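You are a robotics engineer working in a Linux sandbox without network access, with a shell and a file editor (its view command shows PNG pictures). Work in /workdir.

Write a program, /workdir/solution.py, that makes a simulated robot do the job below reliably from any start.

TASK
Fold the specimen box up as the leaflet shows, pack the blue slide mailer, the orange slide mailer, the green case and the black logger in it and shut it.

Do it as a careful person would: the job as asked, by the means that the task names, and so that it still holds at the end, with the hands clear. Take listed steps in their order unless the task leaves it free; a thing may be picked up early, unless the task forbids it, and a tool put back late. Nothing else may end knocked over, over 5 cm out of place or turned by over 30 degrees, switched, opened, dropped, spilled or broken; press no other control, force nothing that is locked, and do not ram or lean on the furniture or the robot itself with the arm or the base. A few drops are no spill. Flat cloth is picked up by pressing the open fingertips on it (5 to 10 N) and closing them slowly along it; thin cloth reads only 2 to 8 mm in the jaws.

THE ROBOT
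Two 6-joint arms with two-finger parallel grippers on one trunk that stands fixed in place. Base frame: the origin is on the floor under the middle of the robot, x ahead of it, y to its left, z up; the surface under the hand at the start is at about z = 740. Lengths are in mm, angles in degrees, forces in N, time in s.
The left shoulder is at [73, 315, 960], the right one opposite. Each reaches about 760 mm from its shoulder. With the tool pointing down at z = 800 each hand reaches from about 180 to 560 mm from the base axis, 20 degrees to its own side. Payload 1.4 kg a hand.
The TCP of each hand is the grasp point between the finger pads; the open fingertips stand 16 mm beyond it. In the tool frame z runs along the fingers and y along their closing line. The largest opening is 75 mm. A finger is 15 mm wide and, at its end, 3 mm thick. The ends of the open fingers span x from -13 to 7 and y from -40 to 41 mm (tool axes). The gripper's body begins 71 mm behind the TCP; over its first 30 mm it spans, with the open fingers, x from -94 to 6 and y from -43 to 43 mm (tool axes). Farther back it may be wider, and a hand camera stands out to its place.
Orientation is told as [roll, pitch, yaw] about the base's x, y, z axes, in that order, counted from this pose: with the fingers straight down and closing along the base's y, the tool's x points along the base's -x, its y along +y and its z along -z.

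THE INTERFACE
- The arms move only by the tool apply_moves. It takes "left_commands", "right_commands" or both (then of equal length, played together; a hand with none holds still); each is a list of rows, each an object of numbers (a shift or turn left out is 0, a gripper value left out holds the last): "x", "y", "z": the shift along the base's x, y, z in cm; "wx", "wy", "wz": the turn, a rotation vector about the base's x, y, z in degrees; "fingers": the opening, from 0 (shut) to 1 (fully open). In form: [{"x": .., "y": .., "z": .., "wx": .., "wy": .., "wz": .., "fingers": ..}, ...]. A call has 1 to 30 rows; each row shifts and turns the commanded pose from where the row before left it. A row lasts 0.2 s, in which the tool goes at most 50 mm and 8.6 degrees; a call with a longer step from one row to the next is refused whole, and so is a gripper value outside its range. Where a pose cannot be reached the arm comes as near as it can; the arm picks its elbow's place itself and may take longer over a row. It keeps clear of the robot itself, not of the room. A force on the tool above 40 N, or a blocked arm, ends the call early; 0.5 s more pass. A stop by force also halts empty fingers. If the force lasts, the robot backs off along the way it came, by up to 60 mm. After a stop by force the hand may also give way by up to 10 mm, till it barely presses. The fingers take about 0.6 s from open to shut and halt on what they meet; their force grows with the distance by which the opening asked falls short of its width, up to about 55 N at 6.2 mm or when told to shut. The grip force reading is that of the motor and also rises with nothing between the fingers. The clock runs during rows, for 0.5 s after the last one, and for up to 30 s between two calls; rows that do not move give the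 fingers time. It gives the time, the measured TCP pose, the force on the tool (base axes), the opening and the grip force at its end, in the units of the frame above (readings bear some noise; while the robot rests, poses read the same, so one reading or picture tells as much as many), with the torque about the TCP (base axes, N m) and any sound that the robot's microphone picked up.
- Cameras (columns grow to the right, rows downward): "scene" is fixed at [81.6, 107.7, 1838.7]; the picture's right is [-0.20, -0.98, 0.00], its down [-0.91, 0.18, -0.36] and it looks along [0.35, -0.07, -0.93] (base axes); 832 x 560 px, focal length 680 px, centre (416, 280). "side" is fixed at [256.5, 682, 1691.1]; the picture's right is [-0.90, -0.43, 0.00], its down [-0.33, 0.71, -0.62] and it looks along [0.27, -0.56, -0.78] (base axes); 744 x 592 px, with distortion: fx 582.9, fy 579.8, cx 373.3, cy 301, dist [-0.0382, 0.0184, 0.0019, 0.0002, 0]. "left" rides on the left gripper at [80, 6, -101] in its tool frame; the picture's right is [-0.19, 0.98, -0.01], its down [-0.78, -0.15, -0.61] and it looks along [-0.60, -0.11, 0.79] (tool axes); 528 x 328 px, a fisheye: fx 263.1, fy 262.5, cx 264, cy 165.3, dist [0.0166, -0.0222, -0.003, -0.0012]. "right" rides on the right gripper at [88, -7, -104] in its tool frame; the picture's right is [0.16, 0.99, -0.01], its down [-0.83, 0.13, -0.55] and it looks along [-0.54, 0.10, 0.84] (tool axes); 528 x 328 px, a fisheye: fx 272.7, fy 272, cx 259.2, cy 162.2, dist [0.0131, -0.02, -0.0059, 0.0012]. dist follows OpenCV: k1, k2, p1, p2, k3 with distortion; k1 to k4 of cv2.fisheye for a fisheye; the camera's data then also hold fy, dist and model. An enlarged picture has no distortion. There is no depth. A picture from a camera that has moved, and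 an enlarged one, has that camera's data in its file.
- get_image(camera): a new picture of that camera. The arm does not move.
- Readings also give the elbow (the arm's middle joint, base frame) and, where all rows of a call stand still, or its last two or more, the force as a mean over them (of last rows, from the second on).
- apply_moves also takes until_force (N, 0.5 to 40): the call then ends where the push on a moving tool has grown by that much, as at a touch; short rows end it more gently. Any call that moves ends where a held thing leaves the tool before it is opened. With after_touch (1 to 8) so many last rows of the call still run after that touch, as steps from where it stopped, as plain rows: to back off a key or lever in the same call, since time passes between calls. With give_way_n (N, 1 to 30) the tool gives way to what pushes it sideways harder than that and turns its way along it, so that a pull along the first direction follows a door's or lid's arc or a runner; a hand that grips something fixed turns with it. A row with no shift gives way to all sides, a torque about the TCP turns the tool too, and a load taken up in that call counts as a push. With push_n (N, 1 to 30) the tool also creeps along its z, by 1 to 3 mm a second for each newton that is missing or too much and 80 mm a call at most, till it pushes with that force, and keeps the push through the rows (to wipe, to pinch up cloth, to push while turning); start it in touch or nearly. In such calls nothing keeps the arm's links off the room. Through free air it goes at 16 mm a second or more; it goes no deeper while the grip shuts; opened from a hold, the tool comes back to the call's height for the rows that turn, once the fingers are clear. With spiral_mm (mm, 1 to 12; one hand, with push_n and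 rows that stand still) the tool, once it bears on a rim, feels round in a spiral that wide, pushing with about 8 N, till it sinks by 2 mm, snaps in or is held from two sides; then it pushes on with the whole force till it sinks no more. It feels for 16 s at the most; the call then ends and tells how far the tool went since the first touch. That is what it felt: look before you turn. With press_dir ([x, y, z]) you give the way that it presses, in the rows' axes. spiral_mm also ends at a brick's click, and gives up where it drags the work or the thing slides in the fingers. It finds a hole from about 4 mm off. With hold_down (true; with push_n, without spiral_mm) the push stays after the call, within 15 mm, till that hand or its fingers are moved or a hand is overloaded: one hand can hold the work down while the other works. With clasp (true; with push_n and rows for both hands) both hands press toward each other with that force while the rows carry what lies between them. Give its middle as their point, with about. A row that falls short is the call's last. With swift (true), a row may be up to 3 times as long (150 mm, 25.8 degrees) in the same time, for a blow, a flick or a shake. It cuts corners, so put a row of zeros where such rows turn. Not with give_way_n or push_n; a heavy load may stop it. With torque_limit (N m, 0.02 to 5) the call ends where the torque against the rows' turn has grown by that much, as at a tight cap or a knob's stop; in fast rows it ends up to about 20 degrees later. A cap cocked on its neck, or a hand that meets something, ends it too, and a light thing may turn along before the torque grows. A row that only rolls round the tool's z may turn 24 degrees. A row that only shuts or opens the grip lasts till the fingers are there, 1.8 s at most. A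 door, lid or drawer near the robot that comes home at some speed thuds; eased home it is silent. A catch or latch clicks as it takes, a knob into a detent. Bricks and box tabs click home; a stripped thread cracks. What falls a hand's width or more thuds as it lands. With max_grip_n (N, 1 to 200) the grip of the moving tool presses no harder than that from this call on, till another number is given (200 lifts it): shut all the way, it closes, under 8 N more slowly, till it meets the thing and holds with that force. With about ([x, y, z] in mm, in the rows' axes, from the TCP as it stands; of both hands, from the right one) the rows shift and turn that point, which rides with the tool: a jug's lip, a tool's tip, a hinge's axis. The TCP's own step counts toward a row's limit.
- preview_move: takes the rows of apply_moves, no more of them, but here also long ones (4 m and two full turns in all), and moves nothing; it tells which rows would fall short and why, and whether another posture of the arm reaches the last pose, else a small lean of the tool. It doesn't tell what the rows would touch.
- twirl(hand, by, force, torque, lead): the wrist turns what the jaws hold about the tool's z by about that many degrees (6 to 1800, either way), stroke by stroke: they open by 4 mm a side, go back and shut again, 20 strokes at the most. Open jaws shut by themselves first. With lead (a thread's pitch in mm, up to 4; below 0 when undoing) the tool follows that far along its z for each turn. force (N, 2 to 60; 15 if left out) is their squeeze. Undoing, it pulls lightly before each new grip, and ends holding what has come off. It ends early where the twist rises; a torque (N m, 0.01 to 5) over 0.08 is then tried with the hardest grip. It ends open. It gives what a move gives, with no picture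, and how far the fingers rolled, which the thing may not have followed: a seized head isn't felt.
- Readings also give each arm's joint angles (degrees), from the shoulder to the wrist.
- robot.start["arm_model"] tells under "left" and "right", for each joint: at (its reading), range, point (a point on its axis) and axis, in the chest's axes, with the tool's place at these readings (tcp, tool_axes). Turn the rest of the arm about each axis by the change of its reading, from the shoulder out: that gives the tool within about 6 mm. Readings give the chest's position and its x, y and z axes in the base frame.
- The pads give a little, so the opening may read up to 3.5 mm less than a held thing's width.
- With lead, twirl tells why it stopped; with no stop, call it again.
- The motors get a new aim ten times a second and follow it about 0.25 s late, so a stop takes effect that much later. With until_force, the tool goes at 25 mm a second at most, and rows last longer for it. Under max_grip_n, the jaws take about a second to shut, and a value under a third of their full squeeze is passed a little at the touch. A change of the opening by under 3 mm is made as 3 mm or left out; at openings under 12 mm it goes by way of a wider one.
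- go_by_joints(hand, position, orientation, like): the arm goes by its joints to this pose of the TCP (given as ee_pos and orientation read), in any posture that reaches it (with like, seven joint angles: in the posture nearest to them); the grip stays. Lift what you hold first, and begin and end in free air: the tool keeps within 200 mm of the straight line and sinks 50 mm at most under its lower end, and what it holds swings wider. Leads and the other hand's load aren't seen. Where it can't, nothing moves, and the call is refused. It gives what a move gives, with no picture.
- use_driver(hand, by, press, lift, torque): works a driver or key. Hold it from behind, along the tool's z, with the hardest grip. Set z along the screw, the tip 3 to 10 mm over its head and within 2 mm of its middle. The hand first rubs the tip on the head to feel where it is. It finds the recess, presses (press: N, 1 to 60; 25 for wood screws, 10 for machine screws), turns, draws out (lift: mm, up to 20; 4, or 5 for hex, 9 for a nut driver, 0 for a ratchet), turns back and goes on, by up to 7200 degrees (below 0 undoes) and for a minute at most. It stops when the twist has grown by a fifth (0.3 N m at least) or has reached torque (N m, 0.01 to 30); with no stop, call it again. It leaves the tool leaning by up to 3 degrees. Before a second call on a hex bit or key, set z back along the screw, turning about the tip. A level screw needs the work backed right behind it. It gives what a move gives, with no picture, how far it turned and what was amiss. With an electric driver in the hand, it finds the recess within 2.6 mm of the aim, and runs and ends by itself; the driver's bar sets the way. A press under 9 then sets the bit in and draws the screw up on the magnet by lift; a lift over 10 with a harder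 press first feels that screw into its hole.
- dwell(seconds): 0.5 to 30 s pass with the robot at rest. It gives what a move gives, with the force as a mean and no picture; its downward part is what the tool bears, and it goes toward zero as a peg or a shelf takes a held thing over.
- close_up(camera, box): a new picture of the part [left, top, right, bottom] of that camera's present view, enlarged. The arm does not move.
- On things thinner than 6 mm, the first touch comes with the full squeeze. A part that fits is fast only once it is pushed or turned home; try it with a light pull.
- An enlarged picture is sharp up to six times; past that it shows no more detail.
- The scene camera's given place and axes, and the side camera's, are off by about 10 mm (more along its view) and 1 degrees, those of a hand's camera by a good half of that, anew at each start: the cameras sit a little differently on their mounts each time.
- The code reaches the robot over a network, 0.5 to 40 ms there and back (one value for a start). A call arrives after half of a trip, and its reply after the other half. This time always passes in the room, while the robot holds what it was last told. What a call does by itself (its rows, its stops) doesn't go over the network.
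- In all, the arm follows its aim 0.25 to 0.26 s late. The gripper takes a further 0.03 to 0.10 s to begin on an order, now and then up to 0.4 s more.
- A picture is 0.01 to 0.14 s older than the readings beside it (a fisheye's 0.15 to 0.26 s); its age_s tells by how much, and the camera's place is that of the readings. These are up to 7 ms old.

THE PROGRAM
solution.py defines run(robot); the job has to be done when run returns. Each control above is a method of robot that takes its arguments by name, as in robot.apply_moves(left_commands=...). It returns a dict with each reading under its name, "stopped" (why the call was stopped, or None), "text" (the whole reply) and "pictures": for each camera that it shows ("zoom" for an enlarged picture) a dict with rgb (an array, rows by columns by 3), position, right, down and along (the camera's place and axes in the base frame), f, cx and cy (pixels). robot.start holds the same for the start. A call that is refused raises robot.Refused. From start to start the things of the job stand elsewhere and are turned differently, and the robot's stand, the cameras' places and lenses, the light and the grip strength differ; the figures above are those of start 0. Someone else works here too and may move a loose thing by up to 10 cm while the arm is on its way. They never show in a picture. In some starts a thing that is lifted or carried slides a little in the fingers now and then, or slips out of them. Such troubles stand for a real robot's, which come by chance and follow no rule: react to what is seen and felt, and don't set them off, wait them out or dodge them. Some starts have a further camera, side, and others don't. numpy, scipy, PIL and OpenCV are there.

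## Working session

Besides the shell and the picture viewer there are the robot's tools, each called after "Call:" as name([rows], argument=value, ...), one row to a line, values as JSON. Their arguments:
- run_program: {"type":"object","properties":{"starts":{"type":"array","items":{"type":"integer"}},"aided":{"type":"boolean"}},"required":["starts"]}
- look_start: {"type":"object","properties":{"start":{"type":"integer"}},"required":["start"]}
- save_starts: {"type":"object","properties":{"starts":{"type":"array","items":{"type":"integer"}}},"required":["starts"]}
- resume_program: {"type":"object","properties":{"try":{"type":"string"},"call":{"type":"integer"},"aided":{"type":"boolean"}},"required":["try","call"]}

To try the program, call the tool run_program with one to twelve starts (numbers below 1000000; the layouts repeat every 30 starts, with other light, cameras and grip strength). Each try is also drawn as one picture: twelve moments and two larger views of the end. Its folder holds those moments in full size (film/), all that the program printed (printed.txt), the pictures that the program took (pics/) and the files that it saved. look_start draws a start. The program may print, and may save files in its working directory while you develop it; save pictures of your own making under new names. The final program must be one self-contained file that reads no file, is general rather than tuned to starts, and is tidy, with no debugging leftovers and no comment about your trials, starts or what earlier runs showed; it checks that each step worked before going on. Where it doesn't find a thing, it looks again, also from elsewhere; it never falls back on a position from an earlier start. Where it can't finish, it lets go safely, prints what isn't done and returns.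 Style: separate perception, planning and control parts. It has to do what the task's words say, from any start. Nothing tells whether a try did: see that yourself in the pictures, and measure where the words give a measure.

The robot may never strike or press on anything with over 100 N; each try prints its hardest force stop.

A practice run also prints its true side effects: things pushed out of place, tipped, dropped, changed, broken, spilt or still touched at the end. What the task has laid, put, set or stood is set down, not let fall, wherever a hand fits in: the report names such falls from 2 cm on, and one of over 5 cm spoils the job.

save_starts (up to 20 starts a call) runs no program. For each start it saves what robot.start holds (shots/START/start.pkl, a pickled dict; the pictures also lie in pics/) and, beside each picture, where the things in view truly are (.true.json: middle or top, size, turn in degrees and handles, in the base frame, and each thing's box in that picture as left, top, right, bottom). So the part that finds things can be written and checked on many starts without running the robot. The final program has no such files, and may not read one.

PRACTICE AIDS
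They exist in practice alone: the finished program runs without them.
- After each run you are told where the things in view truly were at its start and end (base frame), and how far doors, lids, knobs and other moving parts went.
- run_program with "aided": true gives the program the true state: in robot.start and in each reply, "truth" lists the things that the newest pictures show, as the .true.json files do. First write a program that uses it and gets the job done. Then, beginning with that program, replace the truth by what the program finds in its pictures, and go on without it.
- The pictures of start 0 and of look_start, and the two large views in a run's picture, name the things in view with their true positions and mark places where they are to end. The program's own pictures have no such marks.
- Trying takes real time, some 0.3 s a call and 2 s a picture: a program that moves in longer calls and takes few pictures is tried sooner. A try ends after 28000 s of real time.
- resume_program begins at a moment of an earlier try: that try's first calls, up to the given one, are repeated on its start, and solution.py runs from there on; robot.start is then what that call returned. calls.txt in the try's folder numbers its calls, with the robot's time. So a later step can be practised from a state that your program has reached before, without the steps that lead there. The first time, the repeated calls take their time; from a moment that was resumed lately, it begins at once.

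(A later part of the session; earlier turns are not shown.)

Call:
run_program(starts=[0], aided=true)

```text
start 0: the program ran to its end; ended at 1 s after 13 calls; force stops 0; side effects: none; picture: runs/003_start0/film.png
truly, at the start (base frame, mm): specimen box middle [473.0, -13.0, 741.0], turned -7.0 degrees; blue slide mailer middle [622.0, -324.0, 748.0], turned -24.0 degrees; specimen box inside top [473.0, -11.0, 743.0], turned -7.0 degrees; orange slide mailer middle [668.0, 454.0, 748.0], turned -146.0 degrees; green case middle [535.0, 404.0, 749.0], turned 144.0 degrees; black logger middle [449.0, 414.0, 748.0], turned -19.0 degrees; specimen box inner wall middle [453.0, -176.0, 741.0], turned to -0.0 degrees (shut 90.0, open 0.0); specimen box wall top middle [456.0, -148.0, 741.0], turned to -0.0 degrees (shut 90.0, open 0.0); specimen box left front ear middle [344.0, -105.0, 741.0], turned to -0.0 degrees (shut 90.0, open 0.0); specimen box front wall middle [460.0, -119.0, 741.0], turned to -0.0 degrees (shut 90.0, open 0.0); specimen box right front ear middle [576.0, -133.0, 741.0], turned to -0.0 degrees (shut 90.0, open 0.0)
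truly, at the end (base frame, mm): specimen box middle [473.0, -13.0, 741.0], turned -7.0 degrees; blue slide mailer middle [622.0, -324.0, 748.0], turned -24.0 degrees; specimen box inside top [473.0, -11.0, 743.0], turned -7.0 degrees; orange slide mailer middle [668.0, 454.0, 748.0], turned -146.0 degrees; green case middle [535.0, 404.0, 749.0], turned 144.0 degrees; black logger middle [449.0, 414.0, 748.0], turned -19.0 degrees; specimen box inner wall middle [453.0, -176.0, 741.0], turned to -0.0 degrees (shut 90.0, open 0.0); specimen box wall top middle [456.0, -148.0, 741.0], turned to -0.0 degrees (shut 90.0, open 0.0); specimen box left front ear middle [344.0, -105.0, 741.0], turned to -0.0 degrees (shut 90.0, open 0.0); specimen box front wall middle [460.0, -119.0, 741.0], turned to -0.0 degrees (shut 90.0, open 0.0); specimen box right front ear middle [576.0, -133.0, 741.0], turned to -0.0 degrees (shut 90.0, open 0.0)
truly, parts that move: specimen box inner wall turns from 90 (shut) to 0 (open) degrees: -0 at the start, -0 to -0 on the way, -0 at the end; specimen box wall top turns from 90 (shut) to 0 (open) degrees: -0 at the start, -0 to -0 on the way, -0 at the end; specimen box left front ear turns from 90 (shut) to 0 (open) degrees: -0 at the start, -0 to -0 on the way, -0 at the end; specimen box front wall turns from 90 (shut) to 0 (open) degrees: -0 at the start, -0 to -0 on the way, -0 at the end; specimen box right front ear turns from 90 (shut) to 0 (open) degrees: -0 at the start, -0 to -0 on the way, -0 at the end
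topped', 'text', 'clock', 'left_ee_pos', 'left_orientation', 'left_contact_force', 'left_ft_torque', 'left_grip_width', 'left_grasp_force', 'left_joint angles', 'left_elbow', 'right_ee_pos', 'right_orientation', 'right_contact_force', 'right_ft_torque', 'right_grip_width', 'right_grasp_force', 'right_joint angles', 'right_elbow', "left joints allow a turn about the tool's z of", 'chest position', 'chest axes', 'truth', 'pictures']) dict_keys([])
every row is in reach
dict_keys(['stopped', 'text', 'every row is in reach', 'truth', 'pictures'])
taken
dict_keys(['stopped', 'text', 'taken', 'truth', 'pictures'])
[{'name': 'specimen box', 'centre': [473.0, -13.0, 741.0], 'size': [183.0, 163.0, 3.0], 'yaw': -7.0, 'tilt': 0, 'foot_top_z': [740.0, 743.0]}, {'name': 'blue slide mailer', 'centre': [622.0, -324.0, 748.0], 'size': [79.0, 28.0, 17.0], 'yaw': -24.0, 'tilt': 0, 'foot_top_z': [740.0, 757.0]}, {'name': 'specimen box inside', 'top': [473.0, -11.0, 743.0], 'size': [156.0, 126.0], 'yaw': -7.0}, {'name': 'orange slide mailer', 'centre': [668.0, 454.0, 748.0], 'size': [79.0, 28.0, 17.0], 'yaw': -146.0, 'tilt': 0, 'foot_top_z': [740.0, 757.0]}, {'name': 'green case', 'centre': [535.0, 404.0, 749.0], 'size': [46.0, 34.0, 18.0], 'yaw': 144.0, 'tilt': 0, 'foot_top_z': [740.0, 758.0]}, {'name': 'black logger', 'centre': [449.0, 414.0, 748.0], 'size': [54.0, 31.0, 17.0], 'yaw': -19.0, 'tilt': 0, 'foot_top_z': [740.0, 757.0]}, {'name': 'specimen box inner wall', 'centre': [453.0, -176.0, 741.0], 'handles': [[451.0, -193.0, 741.0]], 'moves': 'turns', 'axis': [-0.99, 0.12, 0.0], 'pivot': [456.0, -151.0, 741.0], 'now': -0.0, 'shut_open': [90.0, 0.0]}, {'name': 'specimen box wall top', 'centre': [456.0, -148.0, 741.0], 'moves': 'turns', 'axis': [-0.99, 0.12, 0.0], 'pivot': [457.0, -144.0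, 741.0], 'now': -0.0, 'shut_open': [90.0, 0.0]}, {'name': 'specimen box left front ear', 'centre': [344.0, -105.0, 741.0], 'handles': [[351.0, -129.0, 741.0]], 'moves': 'turns', 'axis': [-0.99, 0.12, 0.0], 'pivot': [346.0, -76.0, 741.0], 'now': -0.0, 'shut_open': [90.0, 0.0]}, {'name': 'specimen box front wall', 'centre': [460.0, -119.0, 741.0], 'moves': 'turns', 'axis': [-0.99, 0.12, 0.0], 'pivot': [463.0, -94.0, 741.0], 'now': -0.0, 'shut_open': [90.0, 0.0]}, {'name': 'specimen box right front ear', 'centre': [576.0, -133.0, 741.0], 'handles': [[569.0, -155.0, 741.0]], 'moves': 'turns', 'axis': [-0.99, 0.12, 0.0], 'pivot': [580.0, -104.0, 741.0], 'now': -0.0, 'shut_open': [90.0, 0.0]}]
```

```bash
cd /workdir; ls runs/003_start0 runs/003_start0/pics; head -c 2500 runs/003_start0/printed.txt; cat runs/003_start0/calls.txt
```

```text
runs/003_start0:
calls.txt
film
film.png
pics
printed.txt
solution.py

runs/003_start0/pics:
000_left.json
000_left.png
000_right.json
000_right.png
000_scene.json
000_scene.png
000_side.json
000_side.png
001_zoom.json
001_zoom.png
002_zoom.json
002_zoom.png
003_zoom.json
003_zoom.png
004_zoom.json
004_zoom.png
005_zoom.json
005_zoom.png
006_zoom.json
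006_zoom.png
007_zoom.json
007_zoom.png
008_zoom.json
008_zoom.png
009_zoom.json
009_zoom.png
010_zoom.json
010_zoom.png
013_left.json
013_left.png
['Refused', 'start']
2.80 times; it has an f, cx and cy of its own
{'position': array([  81.6,  107.7, 1838.7]), 'right': array([-0.1976, -0.9803,  0.    ]), 'down': array([-0.9141,  0.1842, -0.3613]), 'along': array([ 0.3542, -0.0714, -0.9324]), 'f': 1904.3, 'cx': 656.8, 'cy': 784.0, 'age_s': 0.09} (560, 832, 3)
clock: 1.2
left_ee_pos: [254.3, 595.8, 958.5]
left_orientation: [0.4, 0.1, 0.3]
left_contact_force: [-0.6, -1.3, -0.4]
left_ft_torque: [0.05, -0.01, 0.0]
left_grip_width: 75.0
left_grasp_force: 0.1
left_joint angles: [-51.0, 23.9, 0.0, 80.5, 75.4, 90.4, -50.7]
left_elbow: [139.9, 399.1, 1201.0]
right_ee_pos: [299.0, -402.9, 949.3]
right_orientation: [-0.9, 0.2, -0.1]
right_contact_force: [0.3, -0.4, -0.3]
right_ft_torque: [-0.03, 0.01, 0.05]
right_grip_width: 75.0
right_grasp_force: 0.1
right_joint angles: [-19.4, 6.6, 0.0, 104.6, 68.7, 91.0, -19.3]
right_elbow: [108.1, -316.9, 1222.2]
left joints allow a turn about the tool's z of: [60.0, -180.0]
chest position: [0.0, 0.1, 959.9]
chest axes: [[1.0, 0.0, 0.0], [0.0, 1.0, 0.0], [0.0, 0.0, 1.0]]
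dict_keys(['stopped', 'text', 'clock', 'left_ee_pos', 'left_orientation', 'left_contact_force', 'left_ft_torque', 'left_grip_width', 'left_grasp_force', 'left_joint angles', 'left_elbow', 'right_ee_pos', 'right_orientation', 'right_contact_force', 'right_ft_torque', 'right_grip_width', 'right_grasp_force', 'right_joint angles', 'right_elbow', "left joints allow a turn about the tool's z of", 'chest position', 'chest axes', 'truth', 'pictures']) dict_keys([])
every row is in reach
dict_keys(['stopped', 'text', 'every row is in reach', 'truth', 'pictures'])
taken
dict_keys(['stopped', 'text', 'taken', 'truth', 'pictures'])
[{'name': 'specimen box', 'centre': [473.0, -13.0, 741.0], 'size': [183.0, 163.0, 3.0], 'yaw': -7.0, 'tilt': 0, 'foot_top_z': [740.0, 743.0]}, {'name': 'blue slide mailer', 'centre': [622.0, -324.0, 748.0], 'size': [79.0, 28.0, 17.0], 'yaw': -24.0, 'tilt': 0, 'foot_top_z': [740.0, 757.0]}, {'name': 'specimen box inside', 'top': [473.0, -11.0, 743.0], 'size': [156.0, 126.0], 'yaw': -7.0}, {'name': 'orange slide mailer', 'centre': [668.0, 454.0, 748.0], 'size': [79.0, 28.0, 17.0], 'yaw': -146.0, 'tilt': 0, 'foot_top_z': [740.0, 757.0]}, {'name': 'green case', 'centre': [535.0, 404.0, 749.0], 'size': [46.0, 34.0, 18.0], 'yaw': 144.0, 'tilt': 0, 'foot_top_z': [740.0, 758.0]}, {'name': 'black logger', 'centre': [449.0, 414.0, 748.0], 'size': [54.0, 31.0, 17.0], 'yaw': -19.0, 'tilt': 0, 'foot_top_1 0.1 s close_up
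2 0.1 s close_up
3 0.2 s close_up
4 0.2 s close_up
5 0.2 s close_up
6 0.3 s close_up
7 0.3 s close_up
8 0.3 s close_up
9 0.4 s close_up
10 0.4 s close_up
11 1.2 s apply_moves
12 1.2 s preview_move
13 1.2 s get_image
```

```bash
cd /workdir/runs/003_start0/pics; python3 -c "
import cv2,numpy as np
a=[cv2.imread(f'00{i}_zoom.png') for i in range(2,6)]
cv2.imwrite('/workdir/pics/leaf.png',np.vstack([np.hstack(a[:2]),np.hstack(a[2:])]))
a=[cv2.imread(f'{i:03d}_zoom.png') for i in (9,7,10,8)]
cv2.imwrite('/workdir/pics/blank.png',np.vstack([np.hstack(a[:2]),np.hstack(a[2:])]))
"
```

```text
(no output)
```

View /workdir/pics/leaf.png

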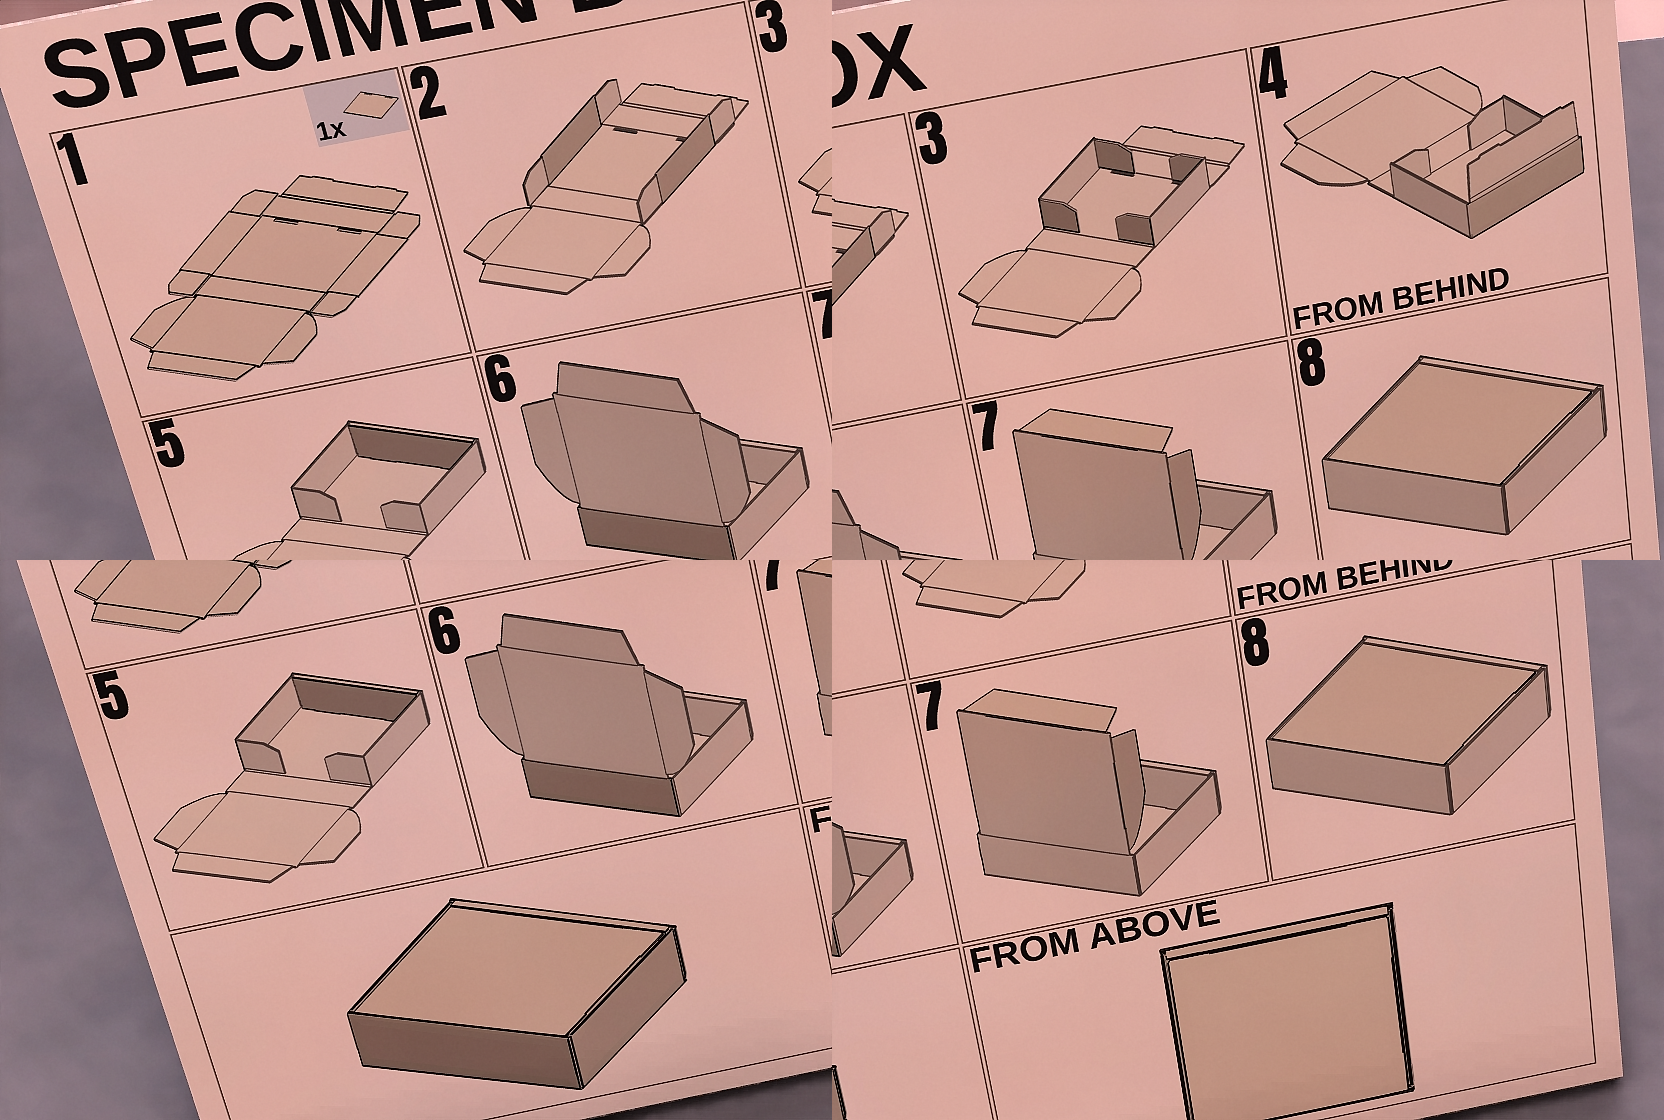

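View /workdir/runs/003_start0/pics/006_zoom.png

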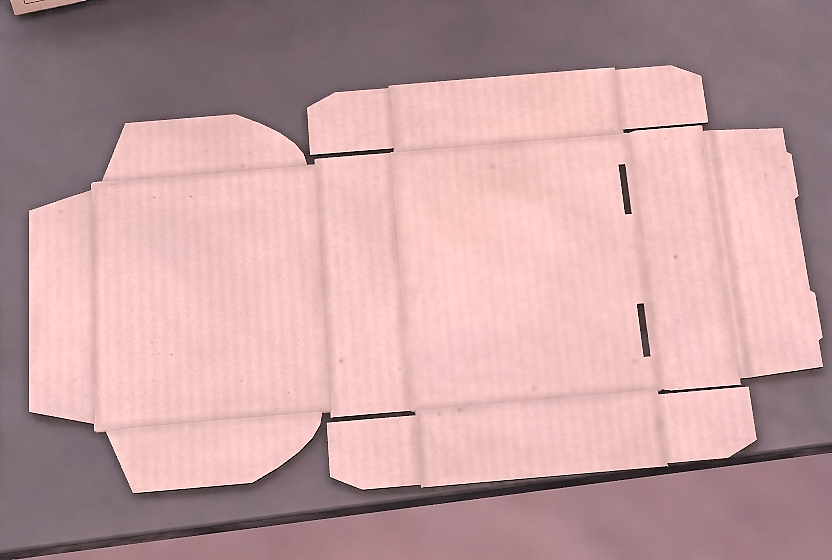

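View /workdir/pics/blank.png

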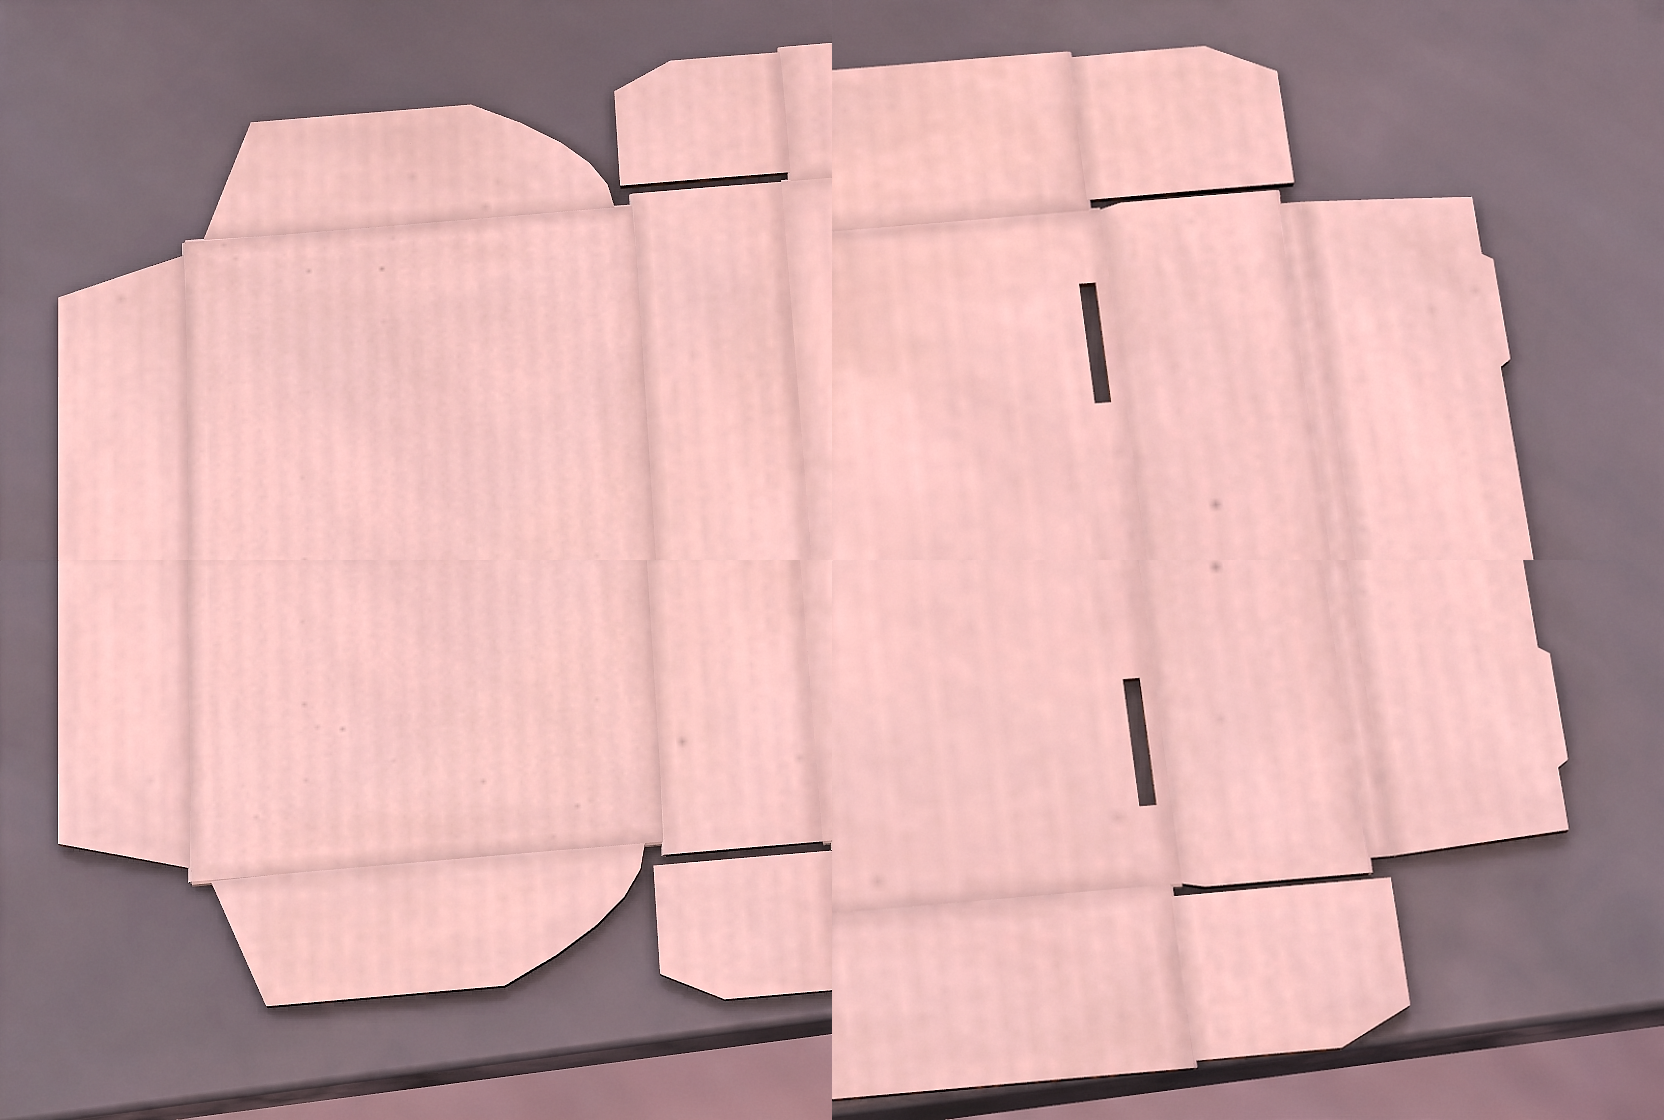

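```bash
cd /workdir; which gcc g++ cc clang; pip list 2>/dev/null | head -40; python3 -c "
import json,numpy as np
acc={}
for s in range(30):
    t=json.load(open(f'shots/{s}/pics/000_scene.true.json'))['things']
    d={x['name']:x for x in t}
    b=d['specimen box']; 
    try:
        a=np.array(d['specimen box right front ear']['pivot'])-np.array(d['specimen box left front ear']['pivot']); y=np.arctan2(a[1],a[0])
    except KeyError: y=np.radians(b['yaw'])
    R=np.array([[np.cos(y),np.sin(y),0],[-np.sin(y),np.cos(y),0],[0,0,1]])
    for n,x in d.items():
        if n.startswith('specimen box '):
            for k in ('centre','pivot','top','handles'):
                if k in x:
                    p=np.array(x[k]).reshape(-1,3)[0]
                    acc.setdefault((n,k),[]).append(R@(p-np.array(b['centre'])))
for k,v in acc.items(): print(k,len(v),np.mean(v,0).round(2),np.std(v,0).round(2))
"

```

```text
('specimen box inside', 'top') 30 [0.06 1.56 1.33] [0.5  0.39 0.47]
('specimen box inner wall', 'centre') 19 [ 5.0000e-02 -1.6453e+02  0.0000e+00] [0.85 0.37 0.  ]
('specimen box inner wall', 'pivot') 19 [  -0.   -139.38    0.  ] [0.81 0.35 0.  ]
('specimen box inner wall', 'handles') 19 [   0.   -181.77    0.  ] [0.92 0.37 0.  ]
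('specimen box wall top', 'centre') 20 [ 4.0000e-02 -1.3618e+02  0.0000e+00] [0.81 0.37 0.  ]
('specimen box wall top', 'pivot') 20 [-1.0000e-02 -1.3264e+02  0.0000e+00] [0.77 0.42 0.  ]
('specimen box left front ear', 'centre') 10 [-117.17 -107.36    0.  ] [0.19 0.62 0.  ]
('specimen box left front ear', 'pivot') 10 [-117.93  -78.23    0.  ] [0.46 0.56 0.  ]
('specimen box left front ear', 'handles') 10 [-107.01 -130.04    0.  ] [0.5  0.53 0.  ]
('specimen box front wall', 'centre') 23 [ 7.0000e-02 -1.0728e+02  0.0000e+00] [0.63 0.42 0.  ]
('specimen box front wall', 'pivot') 23 [ 1.000e-02 -8.156e+01  0.000e+00] [0.57 0.27 0.  ]
('specimen box right front ear', 'centre') 25 [ 117.34 -107.3     0.  ] [0.75 0.5  0.  ]
('specimen box right front ear', 'pivot') 25 [117.8  -78.07   0.  ] [0.62 0.54 0.  ]
('specimen box right front ear', 'handles') 25 [ 112.93 -130.      0.  ] [0.8  0.53 0.  ]
('specimen box left lid wing', 'centre') 20 [-106.86  212.46    0.  ] [1.07 0.65 0.  ]
('specimen box left lid wing', 'pivot') 20 [-87.06 209.21   0.  ] [0.93 0.63 0.  ]
('specimen box left lid wing', 'handles') 20 [-122.21  224.39    0.  ] [1.03 0.85 0.  ]
('specimen box lid flap', 'centre') 25 [-2.4000e-01  3.0679e+02  0.0000e+00] [1.44 0.36 0.  ]
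('specimen box lid flap', 'pivot') 25 [-2.6000e-01  2.8556e+02  0.0000e+00] [1.33 0.42 0.  ]
('specimen box lid flap', 'handles') 25 [-2.5000e-01  3.2056e+02  0.0000e+00] [1.56 0.4  0.  ]
('specimen box left side', 'centre') 9 [-1.1728e+02  2.0000e-02  0.0000e+00] [0.26 0.69 0.  ]
('specimen box left side', 'pivot') 9 [-91.32  -0.14   0.  ] [0.31 0.55 0.  ]
('specimen box left back ear', 'centre') 15 [-117.09  106.48    0.  ] [0.6  0.79 0.  ]
('specimen box left back ear', 'pivot') 15 [-117.97   77.91    0.  ] [0.52 0.76 0.  ]
('specimen box left back ear', 'handles') 15 [-107.07  128.6     0.  ] [0.61 0.69 0.  ]
('specimen box back wall', 'centre') 27 [-8.0000e-02  1.0732e+02  0.0000e+00] [0.62 0.43 0.  ]
('specimen box back wall', 'pivot') 27 [1.000e-02 8.155e+01 0.000e+00] [0.62 0.35 0.  ]
('specimen box lid', 'centre') 26 [ -0.22 209.25   0.  ] [0.96 0.36 0.  ]
('specimen box lid', 'pivot') 26 [ -0.15 132.51   0.  ] [0.73 0.28 0.  ]
('specimen box right lid wing', 'centre') 24 [106.42 212.74   0.  ] [0.92 0.51 0.  ]
('specimen box right lid wing', 'pivot') 24 [ 86.78 209.33   0.  ] [0.95 0.45 0.  ]
('specimen box right lid wing', 'handles') 24 [121.76 224.53   0.  ] [1.17 0.71 0.  ]
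('specimen box right back ear', 'centre') 23 [116.96 106.85   0.  ] [0.68 0.62 0.  ]
('specimen box right back ear', 'pivot') 23 [117.72  78.23   0.  ] [0.47 0.57 0.  ]
('specimen box right back ear', 'handles') 23 [112.65 128.87   0.  ] [0.79 0.72 0.  ]
('specimen box right side', 'centre') 24 [1.1717e+02 4.0000e-02 0.0000e+00] [0.5  0.61 0.  ]
('specimen box right side', 'pivot') 24 [91.58  0.15  0.  ] [0.4  0.51 0.  ]which: no gcc in (/usr/local/sbin:/usr/local/bin:/usr/sbin:/usr/bin:/sbin:/bin)
which: no g++ in (/usr/local/sbin:/usr/local/bin:/usr/sbin:/usr/bin:/sbin:/bin)
which: no cc in (/usr/local/sbin:/usr/local/bin:/usr/sbin:/usr/bin:/sbin:/bin)
which: no clang in (/usr/local/sbin:/usr/local/bin:/usr/sbin:/usr/bin:/sbin:/bin)
```

```bash
mkdir -p /workdir/dev; cd /workdir; cat > dev/util.py <<'EOF'
import json, numpy as np, cv2, pickle
def loadpic(path):
    d=json.load(open(path.replace('.png','.json')))
    d={k:(np.array(v) if isinstance(v,list) else v) for k,v in d.items()}
    d['rgb']=cv2.imread(path)[:,:,::-1].copy()
    return d
def project(cam,P):
    P=np.asarray(P,float); d=P-cam['position']
    x=d@cam['right']; y=d@cam['down']; z=d@cam['along']
    f=cam['f']; fy=cam.get('fy',f); m=cam.get('model')
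    if m=='fisheye':
        r=np.hypot(x,y); th=np.arctan2(r,z); k=cam['dist']; t2=th*th
        td=th*(1+t2*(k[0]+t2*(k[1]+t2*(k[2]+t2*k[3])))); s=td/np.maximum(r,1e-9)
        a,b=x*s,y*s
    else:
        a,b=x/z,y/z
        if m=='radial':
            k1,k2,p1,p2,k3=cam['dist']; r2=a*a+b*b; q=1+r2*(k1+r2*(k2+r2*k3))
            a,b=a*q+2*p1*a*b+p2*(r2+2*a*a), b*q+p1*(r2+2*b*b)+2*p2*a*b
    return np.stack([f*a+cam['cx'],fy*b+cam['cy']],-1)
EOF
cat > dev/rect.py <<'EOF'
import sys; sys.path.insert(0,'dev')
from util import *
cam=loadpic('runs/003_start0/pics/006_zoom.png')
y=np.radians(-6.85); c=np.array([473,-13,742.7])
S=3.2
V,U=np.meshgrid(np.arange(350,-215,-1/S),np.arange(165,-165,-1/S))
P=c+U[...,None]*np.array([np.cos(y),np.sin(y),0])+V[...,None]*np.array([-np.sin(y),np.cos(y),0])
px=project(cam,P).astype(np.float32)
im=cv2.remap(cam['rgb'],px[...,0],px[...,1],cv2.INTER_CUBIC)
g=im[...,0]>170
cs,_=cv2.findContours(g.astype(np.uint8),cv2.RETR_LIST,cv2.CHAIN_APPROX_NONE)
for k in sorted(cs,key=cv2.contourArea)[::-1][:6]:
    a=cv2.approxPolyDP(k,2.0,True)[:,0]
    print(cv2.contourArea(k),[(round(165-p[1]/S,1),round(350-p[0]/S,1)) for p in a.tolist()])
cv2.imwrite('pics/rect.png',im[...,::-1])
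EOF
python3 dev/rect.py
```

```text
1274782.0 [(75.6, -186.2), (77.8, -131.9), (82.2, -131.2), (81.9, -86.6), (80.3, -81.9), (80.6, -78.1), (83.8, -78.1), (84.4, -135.9), (119.1, -135.9), (129.1, -116.2), (128.4, -77.8), (130.6, -76.2), (129.1, 75.6), (128.4, 78.8), (126.9, 79.1), (126.6, 83.1), (126.9, 115.0), (116.9, 135.0), (81.6, 134.7), (82.2, 78.4), (79.4, 78.1), (78.1, 87.5), (78.1, 130.6), (77.2, 132.2), (73.8, 132.5), (74.1, 137.5), (83.4, 140.0), (90.0, 144.4), (99.1, 154.1), (107.5, 167.5), (115.6, 184.1), (114.7, 259.1), (72.8, 275.3), (72.2, 282.2), (67.8, 282.2), (66.6, 284.1), (55.6, 323.8), (-83.1, 322.5), (-93.4, 283.4), (-94.7, 281.2), (-99.1, 281.2), (-100.0, 279.7), (-99.7, 274.4), (-140.9, 256.9), (-140.3, 181.9), (-132.2, 165.9), (-122.2, 151.2), (-114.1, 142.8), (-106.9, 138.1), (-98.8, 136.2), (-98.1, 130.9), (-102.2, 130.6), (-101.6, 79.7), (-102.8, 76.6), (-105.3, 76.9), (-105.9, 133.4), (-140.6, 133.1), (-150.3, 113.4), (-150.0, 76.9), (-152.2, 75.9), (-150.9, 16.9), (-150.6, -79.7), (-148.4, -79.7), (-148.1, -118.8), (-138.1, -138.1), (-103.1, -137.8), (-103.8, -80.0), (-102.2, -79.1), (-100.3, -81.9), (-101.6, -87.5), (-101.2, -133.1), (-97.8, -132.8), (-96.9, -133.8), (-93.4, -187.5), (-77.5, -187.2), (-75.9, -187.5), (-73.8, -190.3), (-45.6, -190.3), (-43.1, -189.7), (-41.2, -186.9), (23.4, -186.6), (25.9, -189.7), (55.9, -189.4), (58.1, -186.2)]
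1853.5 [(58.1, -72.5), (58.1, -76.2), (55.6, -76.9), (21.2, -76.6), (21.6, -72.2), (57.2, -71.6)]
1846.5 [(-41.2, -75.0), (-41.6, -77.5), (-78.1, -77.2), (-77.8, -72.8), (-42.2, -72.5)]
1055.0 [(-159.4, -24.1), (-164.7, 87.2), (-164.7, 26.6), (-162.2, 27.5)]
120.0 [(-155.6, -97.5), (-157.2, -64.1)]
76.0 [(-158.1, -48.4), (-159.1, -24.7)]
```

```bash
cd /workdir
cat > solution.py <<'EOF'
import numpy as np, cv2, pickle, os
from scipy.spatial.transform import Rotation as Rot
R0=np.diag([-1.,1,-1])
def proj(cam,P):
    d=np.asarray(P,float)-cam['position']; z=d@cam['along']
    return np.array([cam['f']*(d@cam['right'])/z+cam['cx'],cam['f']*(d@cam['down'])/z+cam['cy']])
def run(robot):
    print(os.getcwd(), os.listdir('.'), os.path.exists('/workdir/dev/util.py'))
    s=robot.start
    def shot(r,cams=('scene','side')):
        p=np.array(r['right_ee_pos']); R=Rot.from_euler('xyz',r['right_orientation'],degrees=True).as_matrix()@R0
        print(r['clock'],r['stopped'],p,r['right_orientation'],r['right_joint angles'],r['right_contact_force'])
        for c in cams:
            u,v=proj(s['pictures'][c],p+R@[-20,0,-60])
            robot.close_up(camera=c,box=[int(u-135),int(v-95),int(u+135),int(v+95)])
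    r=robot.go_by_joints(hand='right',position=[450,-50,950],orientation=[90,0,0]); print(r['text']); shot(r)
    robot.get_image(camera='right')
    r=robot.apply_moves(right_commands=[{'fingers':0}]*5); shot(r)
    robot.get_image(camera='right')
    for o in ([90,90,0],[90,-90,0],[90,180,0]):
        try:
            r=robot.go_by_joints(hand='right',position=[450,-50,950],orientation=o); shot(r)
            r=robot.apply_moves(right_commands=[{'fingers':1}]*5); shot(r,('scene',))
            r=robot.apply_moves(right_commands=[{'fingers':0}]*5)
        except robot.Refused as e: print(e)
EOF
```

```text
(no output)
```

Call:
run_program(starts=[0])

```text
start 0: the program ran to its end; ended at 14 s after 21 calls; force stops 0; side effects: none; picture: runs/004_start0/film.png
truly, at the start (base frame, mm): specimen box middle [473.0, -13.0, 741.0], turned -7.0 degrees; blue slide mailer middle [622.0, -324.0, 748.0], turned -24.0 degrees; specimen box inside top [473.0, -11.0, 743.0], turned -7.0 degrees; orange slide mailer middle [668.0, 454.0, 748.0], turned -146.0 degrees; green case middle [535.0, 404.0, 749.0], turned 144.0 degrees; black logger middle [449.0, 414.0, 748.0], turned -19.0 degrees; specimen box inner wall middle [453.0, -176.0, 741.0], turned to -0.0 degrees (shut 90.0, open 0.0); specimen box wall top middle [456.0, -148.0, 741.0], turned to -0.0 degrees (shut 90.0, open 0.0); specimen box left front ear middle [344.0, -105.0, 741.0], turned to -0.0 degrees (shut 90.0, open 0.0); specimen box front wall middle [460.0, -119.0, 741.0], turned to -0.0 degrees (shut 90.0, open 0.0); specimen box right front ear middle [576.0, -133.0, 741.0], turned to -0.0 degrees (shut 90.0, open 0.0)
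truly, at the end (base frame, mm): specimen box middle [473.0, -13.0, 741.0], turned -7.0 degrees; blue slide mailer middle [622.0, -324.0, 748.0], turned -24.0 degrees; specimen box inside top [473.0, -11.0, 743.0], turned -7.0 degrees; orange slide mailer middle [668.0, 454.0, 748.0], turned -146.0 degrees; green case middle [535.0, 404.0, 749.0], turned 144.0 degrees; black logger middle [449.0, 414.0, 748.0], turned -19.0 degrees; specimen box front wall middle [460.0, -119.0, 741.0], turned to -0.0 degrees (shut 90.0, open 0.0); specimen box wall top middle [456.0, -148.0, 741.0], turned to -0.0 degrees (shut 90.0, open 0.0); specimen box left side middle [356.0, 1.0, 741.0], turned to 0.0 degrees (shut 90.0, open 0.0); specimen box left front ear middle [344.0, -105.0, 741.0], turned to -0.0 degrees (shut 90.0, open 0.0); specimen box inner wall middle [453.0, -176.0, 741.0], turned to -0.0 degrees (shut 90.0, open 0.0); specimen box right side middle [589.0, -26.0, 741.0], turned to 0.0 degrees (shut 90.0, open 0.0); specimen box back wall middle [485.0, 94.0, 741.0], turned to -0.0 degrees (shut 90.0, open 0.0); specimen box right front ear middle [576.0, -133.0, 741.0], turned to -0.0 degrees (shut 90.0, open 0.0); specimen box left back ear middle [369.0, 107.0, 741.0], turned to 0.0 degrees (shut 90.0, open 0.0); specimen box right back ear middle [601.0, 80.0, 741.0], turned to 0.0 degrees (shut 90.0, open 0.0)
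truly, parts that move: specimen box inner wall turns from 90 (shut) to 0 (open) degrees: -0 at the start, -0 to -0 on the way, -0 at the end; specimen box wall top turns from 90 (shut) to 0 (open) degrees: -0 at the start, -0 to -0 on the way, -0 at the end; specimen box left front ear turns from 90 (shut) to 0 (open) degrees: -0 at the start, -0 to -0 on the way, -0 at the end; specimen box front wall turns from 90 (shut) to 0 (open) degrees: -0 at the start, -0 to -0 on the way, -0 at the end; specimen box right front ear turns from 90 (shut) to 0 (open) degrees: -0 at the start, -0 to -0 on the way, -0 at the end; specimen box left side turns from 90 (shut) to 0 (open) degrees: 0 at the start, 0 to 0 on the way, 0 at the end; specimen box right side turns from 90 (shut) to 0 (open) degrees: 0 at the start, 0 to 0 on the way, 0 at the end; specimen box back wall turns from 90 (shut) to 0 (open) degrees: -0 at the start, -0 to -0 on the way, -0 at the end
/workdir/runs/004_start0 ['.link', 'solution.py', 'printed.txt', 'pics'] True
clock: 1.6
left_ee_pos: [255.6, 596.0, 951.1]
left_orientation: [0.6, -0.1, 0.2]
left_contact_force: [-0.8, -0.1, 0.0]
left_ft_torque: [-0.01, 0.01, 0.0]
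left_grip_width: 75.0
left_grasp_force: 0.1
left_joint angles: [-50.9, 23.9, 0.0, 82.2, 73.4, 90.4, -50.7]
left_elbow: [139.8, 397.9, 1201.0]
right_ee_pos: [450.6, -49.4, 952.8]
right_orientation: [90.1, -0.4, 0.0]
right_contact_force: [-1.0, 0.2, -0.8]
right_ft_torque: [0.04, -0.02, -0.04]
right_grip_width: 75.0
right_grasp_force: 0.1
right_joint angles: [11.0, 45.2, 0.0, 108.8, -64.4, 11.0, 90.0]
right_elbow: [264.0, -260.7, 1146.1]
chest position: [0.0, 0.1, 959.9]
chest axes: [[1.0, 0.0001, 0.0], [-0.0001, 1.0, 0.0], [0.0, 0.0, 1.0]]
1.6 None [450.6 -49.4 952.8] [90.1, -0.4, 0.0] [11.0, 45.2, 0.0, 108.8, -64.4, 11.0, 90.0] [-1.0, 0.2, -0.8]
3.8 None [450.1 -49.5 949.1] [89.7, 0.0, -0.1] [11.0, 45.2, 0.0, 109.0, -62.8, 11.0, 88.6] [0.1, 0.4, -0.1]
it found no way there; nothing moved
5.2 None [450.4 -51.1 948.6] [110.4, -89.7, -20.1] [11.9, 32.4, 0.0, 120.6, -63.5, 11.6, 0.8] [0.7, 0.4, 0.2]
7.2 None [450.4 -50.4 948.6] [108.8, -89.9, -18.6] [12.0, 32.3, 0.0, 120.7, -63.2, 11.8, 0.4] [0.6, 0.7, -0.7]
10.5 None [450.3 -50.6 950.9] [-90.0, -0.2, 179.9] [13.5, 34.7, 0.0, 132.8, -77.6, 13.7, -89.7] [1.1, 1.2, 0.3]
12.5 None [450.3 -50.7 951.9] [-90.1, 0.1, 180.0] [13.5, 34.7, 0.0, 132.8, -77.9, 13.5, -89.6] [-0.1, -1.1, 0.7]
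```

```bash
cd /workdir; ls runs/004_start0/pics/*.png; cat > dev/mont.py <<'EOF'
import sys,cv2,numpy as np
# mont.py out cols width files...
out,cols,w=sys.argv[1],int(sys.argv[2]),int(sys.argv[3])
ims=[]
for f in sys.argv[4:]:
    im=cv2.imread(f); h=int(w*im.shape[0]/im.shape[1]); im=cv2.resize(im,(w,h),interpolation=cv2.INTER_AREA if w<im.shape[1] else cv2.INTER_CUBIC)
    cv2.putText(im,f.split('/')[-1][:-4],(4,16),0,0.5,(0,255,255),1); ims.append(im)
H=max(i.shape[0] for i in ims)
ims=[np.pad(i,((0,H-i.shape[0]),(0,0),(0,0))) for i in ims]
while len(ims)%cols: ims.append(ims[0]*0)
cv2.imwrite(out,np.vstack([np.hstack(ims[i:i+cols]) for i in range(0,len(ims),cols)]))
EOF
cd runs/004_start0/pics; python3 /workdir/dev/mont.py /workdir/pics/m.png 3 600 002_zoom.png 003_zoom.png 004_right.png 006_zoom.png 007_zoom.png 008_right.png 011_zoom.png 014_zoom.png 017_zoom.png
```

```text
runs/004_start0/pics/000_left.png
runs/004_start0/pics/000_right.png
runs/004_start0/pics/000_scene.png
runs/004_start0/pics/000_side.png
runs/004_start0/pics/002_zoom.png
runs/004_start0/pics/003_zoom.png
runs/004_start0/pics/004_right.png
runs/004_start0/pics/006_zoom.png
runs/004_start0/pics/007_zoom.png
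runs/004_start0/pics/008_right.png
runs/004_start0/pics/012_zoom.png
runs/004_start0/pics/013_zoom.png
runs/004_start0/pics/015_zoom.png
runs/004_start0/pics/019_zoom.png
runs/004_start0/pics/020_zoom.png
runs/004_start0/pics/022_zoom.png[ WARN:0@0.090] global loadsave.cpp:275 findDecoder imread_('011_zoom.png'): can't open/read file: check file path/integrity
Traceback (most recent call last):
  File "/workdir/dev/mont.py", line 6, in <module>
    im=cv2.imread(f); h=int(w*im.shape[0]/im.shape[1]); im=cv2.resize(im,(w,h),interpolation=cv2.INTER_AREA if w<im.shape[1] else cv2.INTER_CUBIC)
                              ^^^^^^^^
AttributeError: 'NoneType' object has no attribute 'shape'
```

View /workdir/pics/m.png

```text
The path /workdir/pics/m.png does not exist. Please provide a valid path.
```

```bash
cd /workdir/runs/004_start0/pics; python3 /workdir/dev/mont.py /workdir/pics/m.png 3 600 002_zoom.png 003_zoom.png 004_right.png 006_zoom.png 007_zoom.png 008_right.png 012_zoom.png 015_zoom.png 019_zoom.png
```

```text
(no output)
```

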